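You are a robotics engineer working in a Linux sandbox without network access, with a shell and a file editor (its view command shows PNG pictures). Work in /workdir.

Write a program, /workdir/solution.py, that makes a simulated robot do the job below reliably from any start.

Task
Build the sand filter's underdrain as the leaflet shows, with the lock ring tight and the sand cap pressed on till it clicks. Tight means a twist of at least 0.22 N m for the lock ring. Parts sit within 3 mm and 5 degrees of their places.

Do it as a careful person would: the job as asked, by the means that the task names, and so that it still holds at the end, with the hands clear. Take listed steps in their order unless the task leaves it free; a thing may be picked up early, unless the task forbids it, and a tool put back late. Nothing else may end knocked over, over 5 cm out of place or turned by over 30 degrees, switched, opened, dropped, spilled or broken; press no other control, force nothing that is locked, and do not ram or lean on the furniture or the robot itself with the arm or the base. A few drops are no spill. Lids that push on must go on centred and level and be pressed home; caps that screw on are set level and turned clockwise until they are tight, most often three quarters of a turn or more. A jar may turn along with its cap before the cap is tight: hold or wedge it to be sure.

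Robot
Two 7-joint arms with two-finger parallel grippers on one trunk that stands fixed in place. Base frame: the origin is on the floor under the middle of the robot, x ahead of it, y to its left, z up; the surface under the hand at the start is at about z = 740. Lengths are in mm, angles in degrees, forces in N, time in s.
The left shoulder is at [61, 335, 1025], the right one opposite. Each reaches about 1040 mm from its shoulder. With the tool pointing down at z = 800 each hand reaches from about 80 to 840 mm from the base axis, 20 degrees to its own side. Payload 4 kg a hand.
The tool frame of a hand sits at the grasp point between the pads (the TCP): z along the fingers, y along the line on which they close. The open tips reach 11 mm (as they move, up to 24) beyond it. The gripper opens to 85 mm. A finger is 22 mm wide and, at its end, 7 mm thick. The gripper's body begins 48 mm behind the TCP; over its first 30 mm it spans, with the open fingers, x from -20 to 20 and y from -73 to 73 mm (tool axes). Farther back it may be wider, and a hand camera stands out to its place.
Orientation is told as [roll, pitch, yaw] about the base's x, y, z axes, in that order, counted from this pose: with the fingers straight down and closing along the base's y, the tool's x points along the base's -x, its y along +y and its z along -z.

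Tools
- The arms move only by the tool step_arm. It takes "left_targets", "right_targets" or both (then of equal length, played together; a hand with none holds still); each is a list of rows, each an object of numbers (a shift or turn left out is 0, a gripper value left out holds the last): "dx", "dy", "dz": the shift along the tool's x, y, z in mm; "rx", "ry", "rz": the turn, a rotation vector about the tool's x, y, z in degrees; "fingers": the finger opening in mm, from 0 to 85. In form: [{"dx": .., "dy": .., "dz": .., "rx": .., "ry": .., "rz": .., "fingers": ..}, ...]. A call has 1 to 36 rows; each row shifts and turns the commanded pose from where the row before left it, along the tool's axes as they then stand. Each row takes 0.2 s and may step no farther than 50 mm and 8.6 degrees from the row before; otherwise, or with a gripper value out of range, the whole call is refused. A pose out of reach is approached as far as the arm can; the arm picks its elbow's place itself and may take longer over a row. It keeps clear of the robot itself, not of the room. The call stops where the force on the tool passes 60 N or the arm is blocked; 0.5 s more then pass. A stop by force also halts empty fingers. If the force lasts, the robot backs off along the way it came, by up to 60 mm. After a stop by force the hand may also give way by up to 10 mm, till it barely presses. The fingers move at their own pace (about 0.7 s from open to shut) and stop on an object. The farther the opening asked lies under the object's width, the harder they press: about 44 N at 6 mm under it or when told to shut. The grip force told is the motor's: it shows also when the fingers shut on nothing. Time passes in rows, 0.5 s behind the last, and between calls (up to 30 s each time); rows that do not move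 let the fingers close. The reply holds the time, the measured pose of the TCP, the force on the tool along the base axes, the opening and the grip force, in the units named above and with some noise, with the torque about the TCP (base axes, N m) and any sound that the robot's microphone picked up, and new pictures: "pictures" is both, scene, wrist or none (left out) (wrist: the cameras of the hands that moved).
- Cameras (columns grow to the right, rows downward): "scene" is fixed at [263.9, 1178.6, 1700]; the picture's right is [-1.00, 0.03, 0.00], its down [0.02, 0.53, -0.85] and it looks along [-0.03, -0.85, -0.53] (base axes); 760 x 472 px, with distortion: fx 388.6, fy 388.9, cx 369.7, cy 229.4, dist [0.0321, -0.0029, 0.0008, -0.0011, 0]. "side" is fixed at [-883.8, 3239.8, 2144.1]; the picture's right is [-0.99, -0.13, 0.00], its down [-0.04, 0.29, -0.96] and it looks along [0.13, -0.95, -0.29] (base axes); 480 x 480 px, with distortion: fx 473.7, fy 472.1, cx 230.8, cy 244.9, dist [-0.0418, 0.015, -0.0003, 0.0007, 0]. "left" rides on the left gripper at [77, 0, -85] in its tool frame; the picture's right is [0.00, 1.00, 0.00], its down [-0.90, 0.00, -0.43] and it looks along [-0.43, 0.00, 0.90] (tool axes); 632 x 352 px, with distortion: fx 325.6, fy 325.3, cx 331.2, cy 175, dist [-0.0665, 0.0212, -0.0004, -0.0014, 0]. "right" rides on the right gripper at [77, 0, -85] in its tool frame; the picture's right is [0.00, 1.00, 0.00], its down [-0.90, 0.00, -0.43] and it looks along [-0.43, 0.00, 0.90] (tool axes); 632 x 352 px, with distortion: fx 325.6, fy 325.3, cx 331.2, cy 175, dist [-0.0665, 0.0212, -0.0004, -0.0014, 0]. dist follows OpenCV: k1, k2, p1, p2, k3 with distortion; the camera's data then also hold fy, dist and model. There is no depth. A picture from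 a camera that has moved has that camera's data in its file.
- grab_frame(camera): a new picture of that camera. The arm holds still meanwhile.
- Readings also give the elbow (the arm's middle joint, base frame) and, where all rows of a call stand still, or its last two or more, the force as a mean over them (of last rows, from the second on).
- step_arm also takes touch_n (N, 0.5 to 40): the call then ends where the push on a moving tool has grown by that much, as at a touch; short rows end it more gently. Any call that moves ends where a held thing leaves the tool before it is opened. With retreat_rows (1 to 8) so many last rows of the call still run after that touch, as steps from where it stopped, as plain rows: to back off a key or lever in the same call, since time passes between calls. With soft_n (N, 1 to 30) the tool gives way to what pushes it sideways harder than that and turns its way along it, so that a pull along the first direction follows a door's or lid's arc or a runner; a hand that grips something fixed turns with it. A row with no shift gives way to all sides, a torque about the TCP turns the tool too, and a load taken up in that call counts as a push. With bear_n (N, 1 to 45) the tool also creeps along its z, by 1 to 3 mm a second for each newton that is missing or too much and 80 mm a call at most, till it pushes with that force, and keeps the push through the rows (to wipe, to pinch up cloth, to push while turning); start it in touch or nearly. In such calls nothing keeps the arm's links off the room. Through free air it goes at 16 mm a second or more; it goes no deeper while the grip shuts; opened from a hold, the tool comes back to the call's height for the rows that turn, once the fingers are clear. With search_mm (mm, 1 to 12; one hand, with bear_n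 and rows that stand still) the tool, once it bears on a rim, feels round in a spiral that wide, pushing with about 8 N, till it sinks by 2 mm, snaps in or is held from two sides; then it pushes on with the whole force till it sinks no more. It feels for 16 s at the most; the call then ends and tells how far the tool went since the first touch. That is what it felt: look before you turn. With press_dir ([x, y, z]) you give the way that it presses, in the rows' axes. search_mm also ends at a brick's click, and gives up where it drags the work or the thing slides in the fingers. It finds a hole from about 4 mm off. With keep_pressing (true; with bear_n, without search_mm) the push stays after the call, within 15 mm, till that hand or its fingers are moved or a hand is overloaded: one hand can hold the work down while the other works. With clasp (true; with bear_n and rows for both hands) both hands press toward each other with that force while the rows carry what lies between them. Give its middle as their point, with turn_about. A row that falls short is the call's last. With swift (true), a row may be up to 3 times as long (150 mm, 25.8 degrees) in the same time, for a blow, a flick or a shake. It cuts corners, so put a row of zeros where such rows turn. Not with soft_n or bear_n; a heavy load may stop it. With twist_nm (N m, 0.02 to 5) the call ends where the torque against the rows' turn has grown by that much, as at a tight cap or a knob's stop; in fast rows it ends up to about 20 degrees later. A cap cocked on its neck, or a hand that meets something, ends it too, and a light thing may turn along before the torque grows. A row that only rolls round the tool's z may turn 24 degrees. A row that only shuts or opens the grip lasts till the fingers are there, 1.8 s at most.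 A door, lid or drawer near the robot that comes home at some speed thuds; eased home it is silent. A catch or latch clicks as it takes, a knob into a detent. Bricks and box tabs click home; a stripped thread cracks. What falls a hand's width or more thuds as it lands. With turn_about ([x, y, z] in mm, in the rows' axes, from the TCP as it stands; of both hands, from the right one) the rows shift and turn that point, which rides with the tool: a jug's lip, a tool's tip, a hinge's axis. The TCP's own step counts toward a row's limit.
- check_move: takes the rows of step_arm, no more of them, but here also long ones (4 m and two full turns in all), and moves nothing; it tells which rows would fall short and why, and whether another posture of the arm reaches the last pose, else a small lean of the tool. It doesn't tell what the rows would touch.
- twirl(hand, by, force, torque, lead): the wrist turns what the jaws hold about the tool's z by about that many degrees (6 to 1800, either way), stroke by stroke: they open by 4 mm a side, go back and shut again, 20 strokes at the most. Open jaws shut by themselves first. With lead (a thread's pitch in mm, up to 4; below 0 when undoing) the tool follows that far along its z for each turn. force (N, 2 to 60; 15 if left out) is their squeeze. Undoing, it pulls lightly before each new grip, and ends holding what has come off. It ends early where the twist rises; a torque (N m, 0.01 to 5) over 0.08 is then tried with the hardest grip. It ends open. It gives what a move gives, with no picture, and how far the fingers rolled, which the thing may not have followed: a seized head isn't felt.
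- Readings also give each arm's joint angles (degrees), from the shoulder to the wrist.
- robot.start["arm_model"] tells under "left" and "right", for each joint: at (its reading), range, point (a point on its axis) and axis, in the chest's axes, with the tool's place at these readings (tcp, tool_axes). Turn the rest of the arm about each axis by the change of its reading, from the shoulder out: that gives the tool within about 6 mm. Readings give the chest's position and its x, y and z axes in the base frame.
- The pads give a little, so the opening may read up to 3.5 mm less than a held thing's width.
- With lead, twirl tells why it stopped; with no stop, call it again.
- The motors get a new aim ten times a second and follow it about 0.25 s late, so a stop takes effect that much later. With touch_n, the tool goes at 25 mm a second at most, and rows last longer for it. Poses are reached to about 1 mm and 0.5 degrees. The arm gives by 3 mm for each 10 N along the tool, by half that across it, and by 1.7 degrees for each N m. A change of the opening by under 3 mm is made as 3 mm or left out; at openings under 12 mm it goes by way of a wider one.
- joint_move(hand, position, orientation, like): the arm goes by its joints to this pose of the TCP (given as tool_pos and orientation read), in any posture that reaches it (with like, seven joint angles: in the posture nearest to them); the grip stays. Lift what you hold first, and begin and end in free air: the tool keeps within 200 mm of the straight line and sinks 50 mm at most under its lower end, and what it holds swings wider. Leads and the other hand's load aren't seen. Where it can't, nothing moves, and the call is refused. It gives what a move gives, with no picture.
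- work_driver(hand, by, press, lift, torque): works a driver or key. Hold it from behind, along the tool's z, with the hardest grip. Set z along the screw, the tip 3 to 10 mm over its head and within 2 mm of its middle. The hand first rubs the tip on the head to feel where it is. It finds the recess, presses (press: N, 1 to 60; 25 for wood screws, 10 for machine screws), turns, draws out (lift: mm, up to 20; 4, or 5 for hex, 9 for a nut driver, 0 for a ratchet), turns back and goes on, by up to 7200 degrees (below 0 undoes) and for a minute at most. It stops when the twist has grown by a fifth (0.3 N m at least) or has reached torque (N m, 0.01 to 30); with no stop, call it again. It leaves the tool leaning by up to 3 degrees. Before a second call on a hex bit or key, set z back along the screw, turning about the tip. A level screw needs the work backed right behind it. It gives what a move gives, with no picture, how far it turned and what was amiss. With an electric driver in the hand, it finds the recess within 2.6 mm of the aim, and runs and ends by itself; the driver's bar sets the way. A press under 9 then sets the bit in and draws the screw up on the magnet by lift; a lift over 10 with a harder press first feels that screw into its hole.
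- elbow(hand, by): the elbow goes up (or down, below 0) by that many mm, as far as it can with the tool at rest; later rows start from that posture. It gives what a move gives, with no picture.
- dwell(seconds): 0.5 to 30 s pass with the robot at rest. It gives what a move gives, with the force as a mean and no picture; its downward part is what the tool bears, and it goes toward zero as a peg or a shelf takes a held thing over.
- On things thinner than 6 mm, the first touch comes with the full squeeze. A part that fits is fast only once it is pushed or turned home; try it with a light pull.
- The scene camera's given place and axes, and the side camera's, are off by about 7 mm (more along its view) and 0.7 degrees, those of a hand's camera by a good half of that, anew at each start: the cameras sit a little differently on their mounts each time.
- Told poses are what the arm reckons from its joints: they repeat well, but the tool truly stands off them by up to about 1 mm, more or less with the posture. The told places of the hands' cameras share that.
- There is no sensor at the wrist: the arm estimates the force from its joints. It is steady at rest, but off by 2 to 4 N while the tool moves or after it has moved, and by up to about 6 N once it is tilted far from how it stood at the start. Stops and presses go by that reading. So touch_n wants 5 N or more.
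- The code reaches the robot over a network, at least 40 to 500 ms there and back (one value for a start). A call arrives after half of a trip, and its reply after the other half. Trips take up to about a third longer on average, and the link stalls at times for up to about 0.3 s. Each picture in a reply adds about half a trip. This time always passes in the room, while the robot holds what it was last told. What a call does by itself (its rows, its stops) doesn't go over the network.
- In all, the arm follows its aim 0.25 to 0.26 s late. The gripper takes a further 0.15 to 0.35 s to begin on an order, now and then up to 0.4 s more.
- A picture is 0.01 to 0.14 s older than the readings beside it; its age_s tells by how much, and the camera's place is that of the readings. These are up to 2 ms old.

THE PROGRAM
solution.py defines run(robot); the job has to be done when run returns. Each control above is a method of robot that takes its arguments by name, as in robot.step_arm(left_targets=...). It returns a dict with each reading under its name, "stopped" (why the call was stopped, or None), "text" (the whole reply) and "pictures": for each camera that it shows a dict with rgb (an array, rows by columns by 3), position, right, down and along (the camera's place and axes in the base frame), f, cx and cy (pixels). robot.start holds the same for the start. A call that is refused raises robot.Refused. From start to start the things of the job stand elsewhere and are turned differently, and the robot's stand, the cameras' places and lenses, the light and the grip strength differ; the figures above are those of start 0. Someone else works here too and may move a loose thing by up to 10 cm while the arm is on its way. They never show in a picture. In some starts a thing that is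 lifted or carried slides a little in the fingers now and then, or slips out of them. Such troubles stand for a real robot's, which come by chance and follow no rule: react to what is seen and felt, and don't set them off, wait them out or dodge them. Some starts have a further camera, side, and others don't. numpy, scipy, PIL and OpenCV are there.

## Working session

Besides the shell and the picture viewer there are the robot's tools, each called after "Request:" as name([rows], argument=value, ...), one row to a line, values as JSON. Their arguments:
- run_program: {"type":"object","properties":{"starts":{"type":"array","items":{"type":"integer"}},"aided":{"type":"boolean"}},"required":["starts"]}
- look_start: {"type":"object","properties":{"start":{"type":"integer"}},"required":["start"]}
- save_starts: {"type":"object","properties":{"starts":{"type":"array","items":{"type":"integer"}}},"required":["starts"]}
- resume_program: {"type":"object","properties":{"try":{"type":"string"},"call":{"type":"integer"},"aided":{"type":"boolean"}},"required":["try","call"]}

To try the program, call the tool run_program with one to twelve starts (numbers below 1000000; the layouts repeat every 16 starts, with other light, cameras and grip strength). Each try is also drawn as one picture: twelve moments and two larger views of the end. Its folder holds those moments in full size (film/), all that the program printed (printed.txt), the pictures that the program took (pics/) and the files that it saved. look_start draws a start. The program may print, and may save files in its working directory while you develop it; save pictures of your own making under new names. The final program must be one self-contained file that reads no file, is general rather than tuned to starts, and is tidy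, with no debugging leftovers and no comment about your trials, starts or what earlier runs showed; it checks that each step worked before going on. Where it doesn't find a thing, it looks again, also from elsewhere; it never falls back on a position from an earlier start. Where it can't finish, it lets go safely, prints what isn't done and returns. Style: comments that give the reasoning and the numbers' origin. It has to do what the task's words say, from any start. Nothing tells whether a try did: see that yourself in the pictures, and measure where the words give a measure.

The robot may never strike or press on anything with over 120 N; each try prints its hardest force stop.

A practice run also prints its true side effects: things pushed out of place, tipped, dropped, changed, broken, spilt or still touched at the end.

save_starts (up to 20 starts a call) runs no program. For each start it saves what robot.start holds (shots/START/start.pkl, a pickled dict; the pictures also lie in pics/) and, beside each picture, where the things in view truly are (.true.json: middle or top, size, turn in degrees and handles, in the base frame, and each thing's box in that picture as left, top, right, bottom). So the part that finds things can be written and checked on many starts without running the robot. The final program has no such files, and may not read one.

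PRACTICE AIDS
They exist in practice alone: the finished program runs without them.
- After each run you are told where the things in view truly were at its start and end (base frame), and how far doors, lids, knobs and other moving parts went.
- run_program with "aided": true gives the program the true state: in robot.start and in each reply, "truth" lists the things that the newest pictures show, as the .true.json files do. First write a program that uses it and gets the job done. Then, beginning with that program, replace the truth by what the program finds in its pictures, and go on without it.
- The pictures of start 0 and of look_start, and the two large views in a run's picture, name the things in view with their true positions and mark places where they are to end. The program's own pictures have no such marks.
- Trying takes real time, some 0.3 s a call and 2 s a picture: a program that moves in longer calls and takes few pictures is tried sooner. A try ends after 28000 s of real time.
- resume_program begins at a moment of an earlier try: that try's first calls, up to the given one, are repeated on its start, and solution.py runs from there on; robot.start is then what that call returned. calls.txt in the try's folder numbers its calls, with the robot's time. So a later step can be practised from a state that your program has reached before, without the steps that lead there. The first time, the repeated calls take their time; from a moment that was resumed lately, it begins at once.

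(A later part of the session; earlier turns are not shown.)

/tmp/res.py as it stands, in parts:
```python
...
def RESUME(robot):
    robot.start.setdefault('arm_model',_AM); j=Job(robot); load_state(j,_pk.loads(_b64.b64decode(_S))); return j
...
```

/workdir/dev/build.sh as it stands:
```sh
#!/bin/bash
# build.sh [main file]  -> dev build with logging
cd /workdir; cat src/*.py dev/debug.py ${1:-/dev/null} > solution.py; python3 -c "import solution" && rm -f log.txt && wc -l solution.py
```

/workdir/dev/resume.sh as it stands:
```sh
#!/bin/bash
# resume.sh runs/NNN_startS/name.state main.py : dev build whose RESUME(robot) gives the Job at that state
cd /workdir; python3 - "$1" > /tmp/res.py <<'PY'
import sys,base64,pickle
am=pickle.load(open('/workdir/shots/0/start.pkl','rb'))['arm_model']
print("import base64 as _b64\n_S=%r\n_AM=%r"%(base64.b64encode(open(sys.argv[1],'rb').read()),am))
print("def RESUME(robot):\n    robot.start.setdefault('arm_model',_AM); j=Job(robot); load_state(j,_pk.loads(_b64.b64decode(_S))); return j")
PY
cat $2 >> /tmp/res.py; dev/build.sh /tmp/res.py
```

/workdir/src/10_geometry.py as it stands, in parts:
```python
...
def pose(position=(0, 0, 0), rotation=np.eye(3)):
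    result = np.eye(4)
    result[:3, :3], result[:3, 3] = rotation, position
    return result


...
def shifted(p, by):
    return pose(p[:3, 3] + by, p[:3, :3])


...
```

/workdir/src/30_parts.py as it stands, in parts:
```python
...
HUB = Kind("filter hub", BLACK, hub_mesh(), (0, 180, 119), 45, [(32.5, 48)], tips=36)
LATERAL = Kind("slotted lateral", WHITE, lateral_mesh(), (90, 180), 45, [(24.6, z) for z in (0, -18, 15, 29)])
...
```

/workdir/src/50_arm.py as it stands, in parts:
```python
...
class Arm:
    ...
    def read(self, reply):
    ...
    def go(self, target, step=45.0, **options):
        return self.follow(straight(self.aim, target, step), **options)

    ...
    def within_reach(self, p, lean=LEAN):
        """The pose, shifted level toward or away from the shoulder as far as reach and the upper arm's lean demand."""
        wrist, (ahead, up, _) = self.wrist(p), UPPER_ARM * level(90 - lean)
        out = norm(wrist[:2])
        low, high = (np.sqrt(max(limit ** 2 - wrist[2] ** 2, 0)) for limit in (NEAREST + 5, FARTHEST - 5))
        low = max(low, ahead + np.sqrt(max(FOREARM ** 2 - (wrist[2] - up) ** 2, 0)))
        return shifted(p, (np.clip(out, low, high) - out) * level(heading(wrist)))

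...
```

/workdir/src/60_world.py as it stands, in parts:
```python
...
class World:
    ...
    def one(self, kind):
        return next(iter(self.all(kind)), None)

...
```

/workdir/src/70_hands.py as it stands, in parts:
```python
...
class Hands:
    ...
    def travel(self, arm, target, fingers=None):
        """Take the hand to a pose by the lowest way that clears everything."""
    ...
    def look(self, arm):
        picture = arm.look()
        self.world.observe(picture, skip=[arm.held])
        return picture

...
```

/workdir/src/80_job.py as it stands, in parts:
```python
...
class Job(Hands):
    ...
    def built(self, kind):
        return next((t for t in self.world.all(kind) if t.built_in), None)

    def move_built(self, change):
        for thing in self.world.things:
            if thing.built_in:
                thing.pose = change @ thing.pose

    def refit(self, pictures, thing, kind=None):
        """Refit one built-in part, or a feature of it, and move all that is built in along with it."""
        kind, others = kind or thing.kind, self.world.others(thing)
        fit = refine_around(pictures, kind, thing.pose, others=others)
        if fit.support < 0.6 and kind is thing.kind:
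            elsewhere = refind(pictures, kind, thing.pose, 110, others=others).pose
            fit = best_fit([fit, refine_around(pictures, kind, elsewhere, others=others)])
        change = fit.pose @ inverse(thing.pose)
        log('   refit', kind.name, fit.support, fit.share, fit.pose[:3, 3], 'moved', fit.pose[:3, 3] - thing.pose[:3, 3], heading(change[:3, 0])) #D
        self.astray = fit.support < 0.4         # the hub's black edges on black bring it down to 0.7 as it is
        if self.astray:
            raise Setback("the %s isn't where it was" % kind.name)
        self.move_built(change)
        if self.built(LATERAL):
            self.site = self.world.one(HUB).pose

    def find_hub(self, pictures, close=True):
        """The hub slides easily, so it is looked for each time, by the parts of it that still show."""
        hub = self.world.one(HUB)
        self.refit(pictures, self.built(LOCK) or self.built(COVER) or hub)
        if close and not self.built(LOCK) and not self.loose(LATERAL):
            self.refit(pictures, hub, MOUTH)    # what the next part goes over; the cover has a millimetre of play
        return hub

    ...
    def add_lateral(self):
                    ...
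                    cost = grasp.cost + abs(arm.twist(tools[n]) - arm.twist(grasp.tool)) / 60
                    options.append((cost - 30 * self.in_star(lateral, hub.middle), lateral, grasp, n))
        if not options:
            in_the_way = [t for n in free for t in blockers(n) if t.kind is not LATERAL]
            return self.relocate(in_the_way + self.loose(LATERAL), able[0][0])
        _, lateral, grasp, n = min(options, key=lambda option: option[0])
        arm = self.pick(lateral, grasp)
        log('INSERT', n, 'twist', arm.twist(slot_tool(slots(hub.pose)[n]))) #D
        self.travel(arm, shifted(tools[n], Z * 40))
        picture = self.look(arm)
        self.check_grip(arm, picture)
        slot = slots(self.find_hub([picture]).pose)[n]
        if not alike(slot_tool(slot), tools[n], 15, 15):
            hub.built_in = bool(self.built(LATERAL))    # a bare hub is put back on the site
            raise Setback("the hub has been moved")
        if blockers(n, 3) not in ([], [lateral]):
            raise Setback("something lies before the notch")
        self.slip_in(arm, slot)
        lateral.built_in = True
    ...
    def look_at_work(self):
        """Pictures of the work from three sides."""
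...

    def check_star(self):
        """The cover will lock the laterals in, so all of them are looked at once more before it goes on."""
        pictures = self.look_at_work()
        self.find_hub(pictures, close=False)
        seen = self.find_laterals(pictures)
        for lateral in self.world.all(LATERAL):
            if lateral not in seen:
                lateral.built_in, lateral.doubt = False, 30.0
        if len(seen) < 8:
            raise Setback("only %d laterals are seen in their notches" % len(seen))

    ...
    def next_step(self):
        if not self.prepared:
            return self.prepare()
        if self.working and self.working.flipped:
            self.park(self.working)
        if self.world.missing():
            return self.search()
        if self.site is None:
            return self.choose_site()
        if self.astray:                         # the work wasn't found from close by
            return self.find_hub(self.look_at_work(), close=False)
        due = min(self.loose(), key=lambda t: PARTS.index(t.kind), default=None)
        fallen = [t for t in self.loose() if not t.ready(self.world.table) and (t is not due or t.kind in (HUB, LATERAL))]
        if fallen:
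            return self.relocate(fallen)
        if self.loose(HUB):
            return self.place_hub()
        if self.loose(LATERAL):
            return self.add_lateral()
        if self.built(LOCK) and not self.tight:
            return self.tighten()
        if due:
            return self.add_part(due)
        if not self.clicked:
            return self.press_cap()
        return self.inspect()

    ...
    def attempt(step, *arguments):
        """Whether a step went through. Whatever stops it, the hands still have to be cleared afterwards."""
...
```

```bash
cd /workdir && export OMP_NUM_THREADS=1 OPENBLAS_NUM_THREADS=1 && sed -n '/    def check_grip/,/    def /p' src/70_hands.py && python3 - <<'E'
p='src/80_job.py'; s=open(p).read()
s=s.replace('''        self.travel(arm, shifted(tools[n], Z * 40))
        picture = self.look(arm)
''','''        # Below the spigot's top it goes by touch, in case the hub has been shifted. The picture then tells.
        self.travel(arm, arm.within_reach(shifted(tools[n], Z * 65)))
        arm.go(shifted(tools[n], Z * 40), 15, touch_n=8)
        picture = self.look(arm)
''')
s=s.replace('''        if self.astray:                         # the work wasn't found from close by
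            return self.find_hub(self.look_at_work(), close=False)
''','''        if self.astray:
            return self.find_work()
''')
s=s.replace('''    def check_star(self):''','''    def find_work(self):
        """What wasn't found from close by is looked for from above. A bare hub counts as a loose part again."""
        if self.built(LATERAL):
            self.find_hub(self.look_at_work(), close=False)
        else:
            hub = self.world.one(HUB)
            hub.built_in, hub.doubt, self.astray = False, 100.0, False

    def check_star(self):''')
open(p,'w').write(s)
E
dev/build.sh
```

```text
    def check_grip(self, arm, picture):
        """See how the held thing sits now. Between flat pads it can only slide, or turn about the closing line."""
        thing, axes = arm.held, arm.tool[:3, :3]
        pinch = arm.tool @ pose(Z * (tip_reach(arm.opening) - 8))

        def fit_from(*motion):
2449 solution.py
```

Request:
run_program(starts=[422], aided=true)

```text
start 422: the program ran to its end; ended at 809 s after 456 calls; force stops 0; side effects: none; picture: runs/070_start422/film.png
truly, at the start (base frame, mm): filter hub middle [527.0, 110.0, 772.0], turned 101.0 degrees; slotted lateral middle [406.0, 147.0, 754.0], turned 64.0 degrees; slotted lateral middle [402.0, 470.0, 754.0], turned -91.0 degrees; slotted lateral middle [580.0, 333.0, 754.0], turned 92.0 degrees; slotted lateral middle [640.0, 296.0, 754.0], turned -88.0 degrees; slotted lateral middle [472.0, 310.0, 754.0], turned 113.0 degrees; slotted lateral middle [360.0, 280.0, 754.0], turned 12.0 degrees; slotted lateral middle [656.0, 183.0, 754.0], turned -47.0 degrees; slotted lateral middle [797.0, 317.0, 754.0], turned -21.0 degrees; hub cover middle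 [662.0, -90.0, 747.0], turned -78.0 degrees; sealing ring middle [354.0, -114.0, 744.0], turned 26.0 degrees; standpipe middle [391.0, -13.0, 827.0], turned 80.0 degrees; diffuser basket middle [484.0, -93.0, 756.0], turned 40.0 degrees; diffuser shield middle [487.0, -355.0, 746.0], turned -19.0 degrees; lock ring middle [638.0, 18.0, 748.0], turned 101.0 degrees; sand cap middle [770.0, -300.0, 751.0], turned 155.0 degrees
truly, at the end (base frame, mm): filter hub middle [484.0, 89.0, 772.0], turned 54.0 degrees; slotted lateral middle [533.0, 157.0, 754.0], turned 54.0 degrees; slotted lateral middle [401.0, 76.0, 754.0], turned -171.0 degrees; slotted lateral middle [567.0, 102.0, 754.0], turned 9.0 degrees; slotted lateral middle [434.0, 21.0, 754.0], turned -126.0 degrees; slotted lateral middle [471.0, 172.0, 754.0], turned 99.0 degrees; slotted lateral middle [552.0, 40.0, 754.0], turned -36.0 degrees; slotted lateral middle [497.0, 5.0, 754.0], turned -81.0 degrees; slotted lateral middle [416.0, 138.0, 754.0], turned 144.0 degrees; hub cover middle [484.0, 88.0, 771.0], turned -80.0 degrees; standpipe middle [484.0, 89.0, 861.0], turned 100.0 degrees; diffuser basket middle [484.0, 89.0, 905.0], turned 51.0 degrees; diffuser shield middle [485.0, 89.0, 927.0], turned 31.0 degrees; lock ring middle [484.0, 89.0, 794.0], turned 173.0 degrees; sand cap middle [484.0, 89.0, 949.0], turned -166.0 degrees
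Setback: the slotted lateral isn't between the fingers
The lock ring holds a twist of 0.34 N m.
The underdrain is built.
```

```bash
cd /workdir && f=runs/070_start422/log.txt; awk '/SETBACK/&&!f{f=NR} {a[NR]=$0} END{for(i=f-10;i<f+50;i++) print substr(a[i],1,170)}' $f | grep -v TRUE; grep -c follow $f; grep follow $f | cut -c1-220
```

```text
[345]    mid None [-6.12 -0.08  0.35]
[346]    down [0.08 0.42 1.72] [-0.2 -0.6  0.3] [41.7, 52.0, 15.6, 81.0, -16.2, 49.1, -147.2]
[349]   pic 55 left [541.9   7.  836.1]
[349]    seated 0.8 0.98 [0.   0.03 0.87] 0.06
[349] STATE s10 calls 182
[354] PICK slotted lateral [360.04 279.55 753.52] right cost 10.05 rpy [ 0. -0. 12.] twist -127.5
[359]   pic 56 right [379.3 283.9 836.9]
[364]      settle [-0.29  0.09 -0.67]
[364]   pic 57 right [361.2 279.6 767.6]
[364]    at grasp 0.07 0.76 shift [ 0.18  0.2  -0.17] [-0.    0.37  0.  ] in tool [ 0.27  0.15 14.08] q [54.1, 70.3, -31.7, 43.4, 31.3, 72.3, 115.0]
[364] SETBACK the slotted lateral isn't between the fingers
[364] STATE s11 calls 188
[367]   pic 58 right [360.4 280.1 809.2]
[367] PICK slotted lateral [403.09 227.99 753.52] right cost 22.57 rpy [  -0.    0. -169.] twist 45.51
[374]   pic 59 right [411.6 230.  836. ]
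[378]   pic 60 right [431.9 233.7 765.9]
[378]    at grasp 0.99 0.53 shift [ 0.14  0.11 -1.06] [-0.   -0.91 -0.16] in tool [-29.03  -0.73  12.33] q [56.8, 66.0, 0.9, 46.6, -0.9, 67.4, -44.3]
[380]    closed 23.6 30.9 [ 0.9 -0.8  1.2]
[381] RELOCATE
[381]    spot [380.   260.   739.52] pitch 0.1 of 0.1 spin 30 gap 35
[383]   pic 61 right [401.1 280.1 792.1]
[383]    grip [-29.12   0.    12.73] free 0.95 0.22 [-0.17  0.04 -0.12] [ 0.   -0.18  0.02] 23.6
[385]    set down [380.2  260.78 753.63] wanted [380.   260.   753.53] tilt 90.18
[389]   pic 62 right [386.5 266.4 831.8]
[389] STATE s12 calls 204
[394] PICK slotted lateral [380.87 261.4  753.81] left cost 9.55 rpy [ 0. -0. 42.] twist 125.24
[402]   pic 63 left [394.  274.1 836.7]
[407]      settle [ 0.07 -0.52 -0.36]
[407]   pic 64 left [379.4 261.7 767. ]
[407]    at grasp 0.96 0.95 shift [ 0.12 -0.11  0.41] [ 0.   -0.07  0.06] in tool [ 0.29 -0.5  13.18] q [-0.5, 35.0, -16.8, 128.2, 28.6, 20.5, 97.6]
[408]    closed 23.6 32.3 [ 0.3 -1.   1.3]
[409] INSERT 0 twist 161.7
[414]   pic 65 left [563.2  78.  806.3]
[414]    grip [ 0.44 -0.   13.29] free 0.94 0.69 [-0.46  0.22  0.37] [ 0.   -0.08 -0.09] 23.6
[414]    refit filter hub 0.74 0.37 [482.27  89.92 739.81] moved [ 1.65 -0.68  0.  ] 0.39
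[416]      settle [-0.17 -0.41 -0.03]
[416]      settle [-0.17  0.09 -0.03]
[418]    mid None [-6.23  0.19  0.78]
[420]    down [-0.03  0.41  0.86] [ 0.1 -1.6  1.4] [9.3, 57.0, -33.5, 79.0, 35.2, 54.5, 136.8]
[423]   pic 66 left [585.3  74.1 837.6]
[423]    seated 0.81 0.98 [0.   0.07 0.2 ] 0.21
[423] STATE s13 calls 222
[423] PICK slotted lateral [796.87 316.55 753.81] left cost 18.44 rpy [  0.   8. 159.] twist 21.99
[430]   pic 67 left [769.2 326.3 835. ]
[434]   pic 68 left [795.  316.9 767.2]
[434]    at grasp 0.94 0.93 shift [-0.11  0.02 -0.04] [0.   0.47 0.07] in tool [-0.43 -0.16 13.46] q [-0.7, 70.1, -1.2, 37.6, -2.1, 65.0, 22.3]
[435]    closed 23.6 31.8 [-0.5 -2.1  0.7]
[436] RELOCATE
[436]    spot [740.   320.   739.81] pitch 8.0 of 8.0 spin -30 gap 35
[438]   pic 69 left [739.4 320.8 792.7]
[438]    grip [-0.46  0.   13.66] free 0.94 0.62 [ 0.15  0.14 -0.12] [ 0.   -0.08 -0.01] 23.6
[441]    set down [741.53 319.51 753.95] wanted [740.   320.   753.82] tilt 90.08
[445]   pic 70 left [720.8 344.2 829.9]
[445] STATE s14 calls 234
[445] PICK slotted lateral [741.52 319.57 753.81] left cost 4.69 rpy [  0.  -0. -51.] twist -130.39
[451]   pic 71 left [754.2 303.9 837. ]
[455]   pic 72 left [741.5 319.4 766.5]
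[455]    at grasp 0.95 0.94 shift [-0.33  0.23  0.13] [-0.   -0.04  0.04] in tool [-0.1   0.16 12.69] q [9.1, 68.4, 26.7, 44.0, -26.1, 72.0, -118.9]
[456]    closed 23.6 32.4 [-1.4 -1.8  3.6]
[457] INSERT 4 twist -26.16
1
[781]    follow right {'bear_n': 15} [485.8  89.5 984.5] F [-0.5 -0.1 15.6] open 0.0 heard: snap
```

```bash
cd /workdir && export OMP_NUM_THREADS=1 OPENBLAS_NUM_THREADS=1 && grep -nE "STATE s0[0-6]|INSERT|PICK|SITE" runs/070_start422/log.txt | head -16 | cut -c1-150; grep -A2 -m1 INSERT runs/070_start422/log.txt | cut -c1-120
```

```text
42:[139] STATE s00 calls 55
43:[139] STATE s01 calls 55
44:[139] SITE 2.57 [480.    90.   739.52] 36.0 [122, 78, 28, -26, -76, -120, -160, 162]
45:[139] STATE s02 calls 55
46:[139] PICK standpipe [391.77 -12.95 827.02] right cost 6.02 rpy [   0.   -0. -135.] twist -0.78
57:[167] STATE s03 calls 68
58:[167] PICK filter hub [527.69 109.6  771.52] right cost 0.03 rpy [   0.   -0. -135.] twist -1.4
67:[186] STATE s04 calls 80
68:[192] PICK slotted lateral [406.83 146.23 753.81] left cost 7.76 rpy [ 0. -0. 64.] twist 87.79
73:[206] INSERT 2 twist 78.33
82:[218] STATE s05 calls 96
83:[218] PICK slotted lateral [403.14 467.98 753.81] left cost 1.38 rpy [  0.  -0. -90.] twist -68.84
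89:[231] INSERT 5 twist -76.2
101:[248] STATE s06 calls 115
102:[248] PICK slotted lateral [471.7  309.33 753.81] left cost 1.27 rpy [  0.  -0. 113.] twist 63.36
107:[258] INSERT 3 twist 28.71
[206] INSERT 2 twist 78.33
[209]   pic 34 left [493.  173.3 806.4]
[209]    grip [ 0.27 -0.   13.29] free 0.94 0.68 [-0.25  0.22  0.04] [-0.    0.03 -0.05] 23.6
```

```bash
cd /workdir && export OMP_NUM_THREADS=1 OPENBLAS_NUM_THREADS=1 && cat > dev/m_astray3.py <<'E'
def run(robot):
    import traceback
    j=RESUME(robot); j.move_built(pose(np.array([-8,-52,0.]))); well=True
    try:
        for _ in range(9):
            well=(well or j.attempt(j.recover)) and j.attempt(j.next_step)
            if j.built(LATERAL): break
    except Exception: print(traceback.format_exc()[-900:])
    for l in open('log.txt'):
        if 'TRUE' not in l and 'settle' not in l and 'grasp' not in l: print(l[:150].rstrip())
E
dev/resume.sh runs/070_start422/s04.state dev/m_astray3.py
```

```text
2464 solution.py
```

Request:
resume_program(try="070_start422", call=80, aided=true)

```text
start 422: the program ran to its end; ended at 268 s after 50 calls; force stops 0; side effects: none; picture: runs/071_start422/film.png
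truly, at the start (base frame, mm): filter hub middle [527.0, 110.0, 772.0], turned 101.0 degrees; slotted lateral middle [406.0, 147.0, 754.0], turned 64.0 degrees; slotted lateral middle [402.0, 470.0, 754.0], turned -91.0 degrees; slotted lateral middle [580.0, 333.0, 754.0], turned 92.0 degrees; slotted lateral middle [640.0, 296.0, 754.0], turned -88.0 degrees; slotted lateral middle [472.0, 310.0, 754.0], turned 113.0 degrees; slotted lateral middle [360.0, 280.0, 754.0], turned 12.0 degrees; slotted lateral middle [656.0, 183.0, 754.0], turned -47.0 degrees; slotted lateral middle [797.0, 317.0, 754.0], turned -21.0 degrees; hub cover middle [662.0, -90.0, 747.0], turned -78.0 degrees; sealing ring middle [354.0, -114.0, 744.0], turned 26.0 degrees; standpipe middle [391.0, -13.0, 827.0], turned 80.0 degrees; diffuser basket middle [484.0, -93.0, 756.0], turned 40.0 degrees; diffuser shield middle [487.0, -355.0, 746.0], turned -19.0 degrees; lock ring middle [638.0, 18.0, 748.0], turned 101.0 degrees; sand cap middle [770.0, -300.0, 751.0], turned 155.0 degrees
truly, at the end (base frame, mm): filter hub middle [480.0, 90.0, 772.0], turned 81.0 degrees; slotted lateral middle [499.0, 441.0, 754.0], turned 111.0 degrees; slotted lateral middle [411.0, 40.0, 754.0], turned -144.0 degrees; slotted lateral middle [580.0, 333.0, 754.0], turned 92.0 degrees; slotted lateral middle [640.0, 296.0, 754.0], turned -88.0 degrees; slotted lateral middle [472.0, 310.0, 754.0], turned 113.0 degrees; slotted lateral middle [360.0, 280.0, 754.0], turned 12.0 degrees; slotted lateral middle [656.0, 183.0, 754.0], turned -47.0 degrees; slotted lateral middle [797.0, 317.0, 754.0], turned -21.0 degrees; hub cover middle [662.0, -90.0, 747.0], turned -78.0 degrees; sealing ring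 middle [354.0, -114.0, 744.0], turned 26.0 degrees; standpipe middle [420.0, -159.0, 827.0], turned 80.0 degrees; diffuser basket middle [484.0, -93.0, 756.0], turned 40.0 degrees; diffuser shield middle [487.0, -355.0, 746.0], turned -19.0 degrees; lock ring middle [638.0, 18.0, 748.0], turned 101.0 degrees; sand cap middle [770.0, -300.0, 751.0], turned 155.0 degrees
Setback: the hub has been moved
[191] PICK slotted lateral [406.83 146.23 753.81] left cost 7.76 rpy [ 0. -0. 64.] twist 87.79
[198]   pic 32 left [415.5 164.  837.9]
[203]   pic 33 left [405.9 147.2 766.2]
[204]    closed 23.6 31.8 [ 0.4 -1.2  1.7]
[205] INSERT 2 twist 72.08
[208]   pic 34 left [486.4 120.8 830.2]
[208]    grip [ 0.28 -0.   12.79] free 0.95 0.68 [-0.07  0.24  0.06] [0.   0.44 0.07] 23.6
[208]    refit filter hub 0.79 0.79 [498.5   86.06 739.81] moved [25.56 48.05  0.  ] 1.12
[208] SETBACK the hub has been moved
[212]    spot [500.   440.   739.81] pitch -0.34 of -0.34 spin 30 gap 35
[216]   pic 35 left [499.2 440.1 792.1]
[216]    grip [ 0.21 -0.   12.85] free 0.91 0.68 [-0.13  0.19  0.14] [ 0.   -0.1   0.12] 23.6
[219]    set down [498.91 440.65 753.61] wanted [500.   440.   753.82] tilt 89.74
[222]   pic 36 left [491.8 458.6 836.4]
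[222] PICK filter hub [498.5   86.06 771.81] left cost 0.01 rpy [  0.  -0. 150.] twist 0.32
[225]   pic 37 left [482.1  95.5 870.5]
[230]   pic 38 left [499.4  85.7 799.4]
[231]    closed 33.2 35.4 [-0.6 -1.   1. ]
[233]   pic 39 left [480.8  89.7 824.4]
[233]    grip [-1.03 -0.   59.99] free 0.79 0.75 [0.03 0.17 0.05] [-0.01  0.14  0.03] 33.2
[237]    set down [480.82  89.95 739.86] wanted [480.    90.   739.52] tilt 0.46
[240]   pic 40 left [463.9 100.5 870.2]
[240] PICK slotted lateral [403.14 467.98 753.81] left cost 1.38 rpy [  0.  -0. -90.] twist -68.84
[244]   pic 41 left [402.3 448.1 837.6]
[249]   pic 42 left [401.2 470.2 767. ]
[251]    closed 23.6 31.6 [-0.9 -1.6  0.9]
[252] INSERT 5 twist -75.77
[257]   pic 43 left [412.9  42.2 807. ]
[257]    grip [ 0.02 -0.   13.69] free 0.94 0.68 [ 0.17  0.28 -0.26] [-0.    0.11 -0.11] 23.6
[257]    refit filter hub 0.91 0.49 [480.86  90.23 739.81] moved [0.09 0.04 0.  ] 0.02
[263]    mid None [-5.96  0.39  0.52]
[265]    down [-0.16  0.4   0.35] [ 0.  -1.4  0.9] [60.5, 45.4, 32.7, 104.8, -36.0, 40.9, -43.0]
[268]   pic 44 left [396.4  29.1 837.7]
[268]    seated 0.8 0.99 [0.   0.1  1.07] 0.06
```

```bash
cd /workdir && export OMP_NUM_THREADS=1 OPENBLAS_NUM_THREADS=1 && cat dev/final.sh && bash dev/final.sh && python3 dev/lint.py; wc solution.py; ls runs | tail -5; diff dev/final_069.py.bak solution.py
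```

```text
#!/bin/bash
# final.sh -> solution.py without the dev lines
cd /workdir; cat src/*.py | grep -v '#D *$' > solution.py; python3 -c "import solution" && wc -l solution.py
2324 solution.py
unused top ['run']
attrs set, never read set()
unused in locate {'taken'}
long []
['    log = np.log(cv2.GaussianBlur(rgb, (0, 0), 0.9) + 6)', '    trials = []', '            trials += [(*slide(picture, kind, at, votes, 8), kind, tilt, votes) for _, at in tried[:3]]', '    trials.sort(key=lambda t: -t[0])', '    for total, at, kind, tilt, votes in trials[:7]:', '        if total < max(0.6 * trials[0][0], 30):', '    step, trials = 12 if kind.size > 45 else 20, []', '            trials.append((sum(totals), shifted(at, shift)))', '    poses = [at for _, at in sorted(trials, key=lambda t: -t[0])[:40]]']
  2324  15322 121638 solution.py
069_start421
069_start422
069_start423
070_start422
071_start422
1852c1852,1854
<         self.travel(arm, shifted(tools[n], Z * 40))
---
>         # Below the spigot's top it goes by touch, in case the hub has been shifted. The picture then tells.
>         self.travel(arm, arm.within_reach(shifted(tools[n], Z * 65)))
>         arm.go(shifted(tools[n], Z * 40), 15, touch_n=8)
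1880a1883,1890
>     def find_work(self):
>         """What wasn't found from close by is looked for from above. A bare hub counts as a loose part again."""
>         if self.built(LATERAL):
>             self.find_hub(self.look_at_work(), close=False)
>         else:
>             hub = self.world.one(HUB)
>             hub.built_in, hub.doubt, self.astray = False, 100.0, False
> 
2241,2242c2251,2252
<         if self.astray:                         # the work wasn't found from close by
<             return self.find_hub(self.look_at_work(), close=False)
---
>         if self.astray:
>             return self.find_work()
```

```bash
cd /workdir && cp solution.py dev/final_072.py.bak && grep -n "#D" solution.py | head; grep -n -i "open(\|imwrite\|pickle\|truth" solution.py | head
```

```text
(no output)
```

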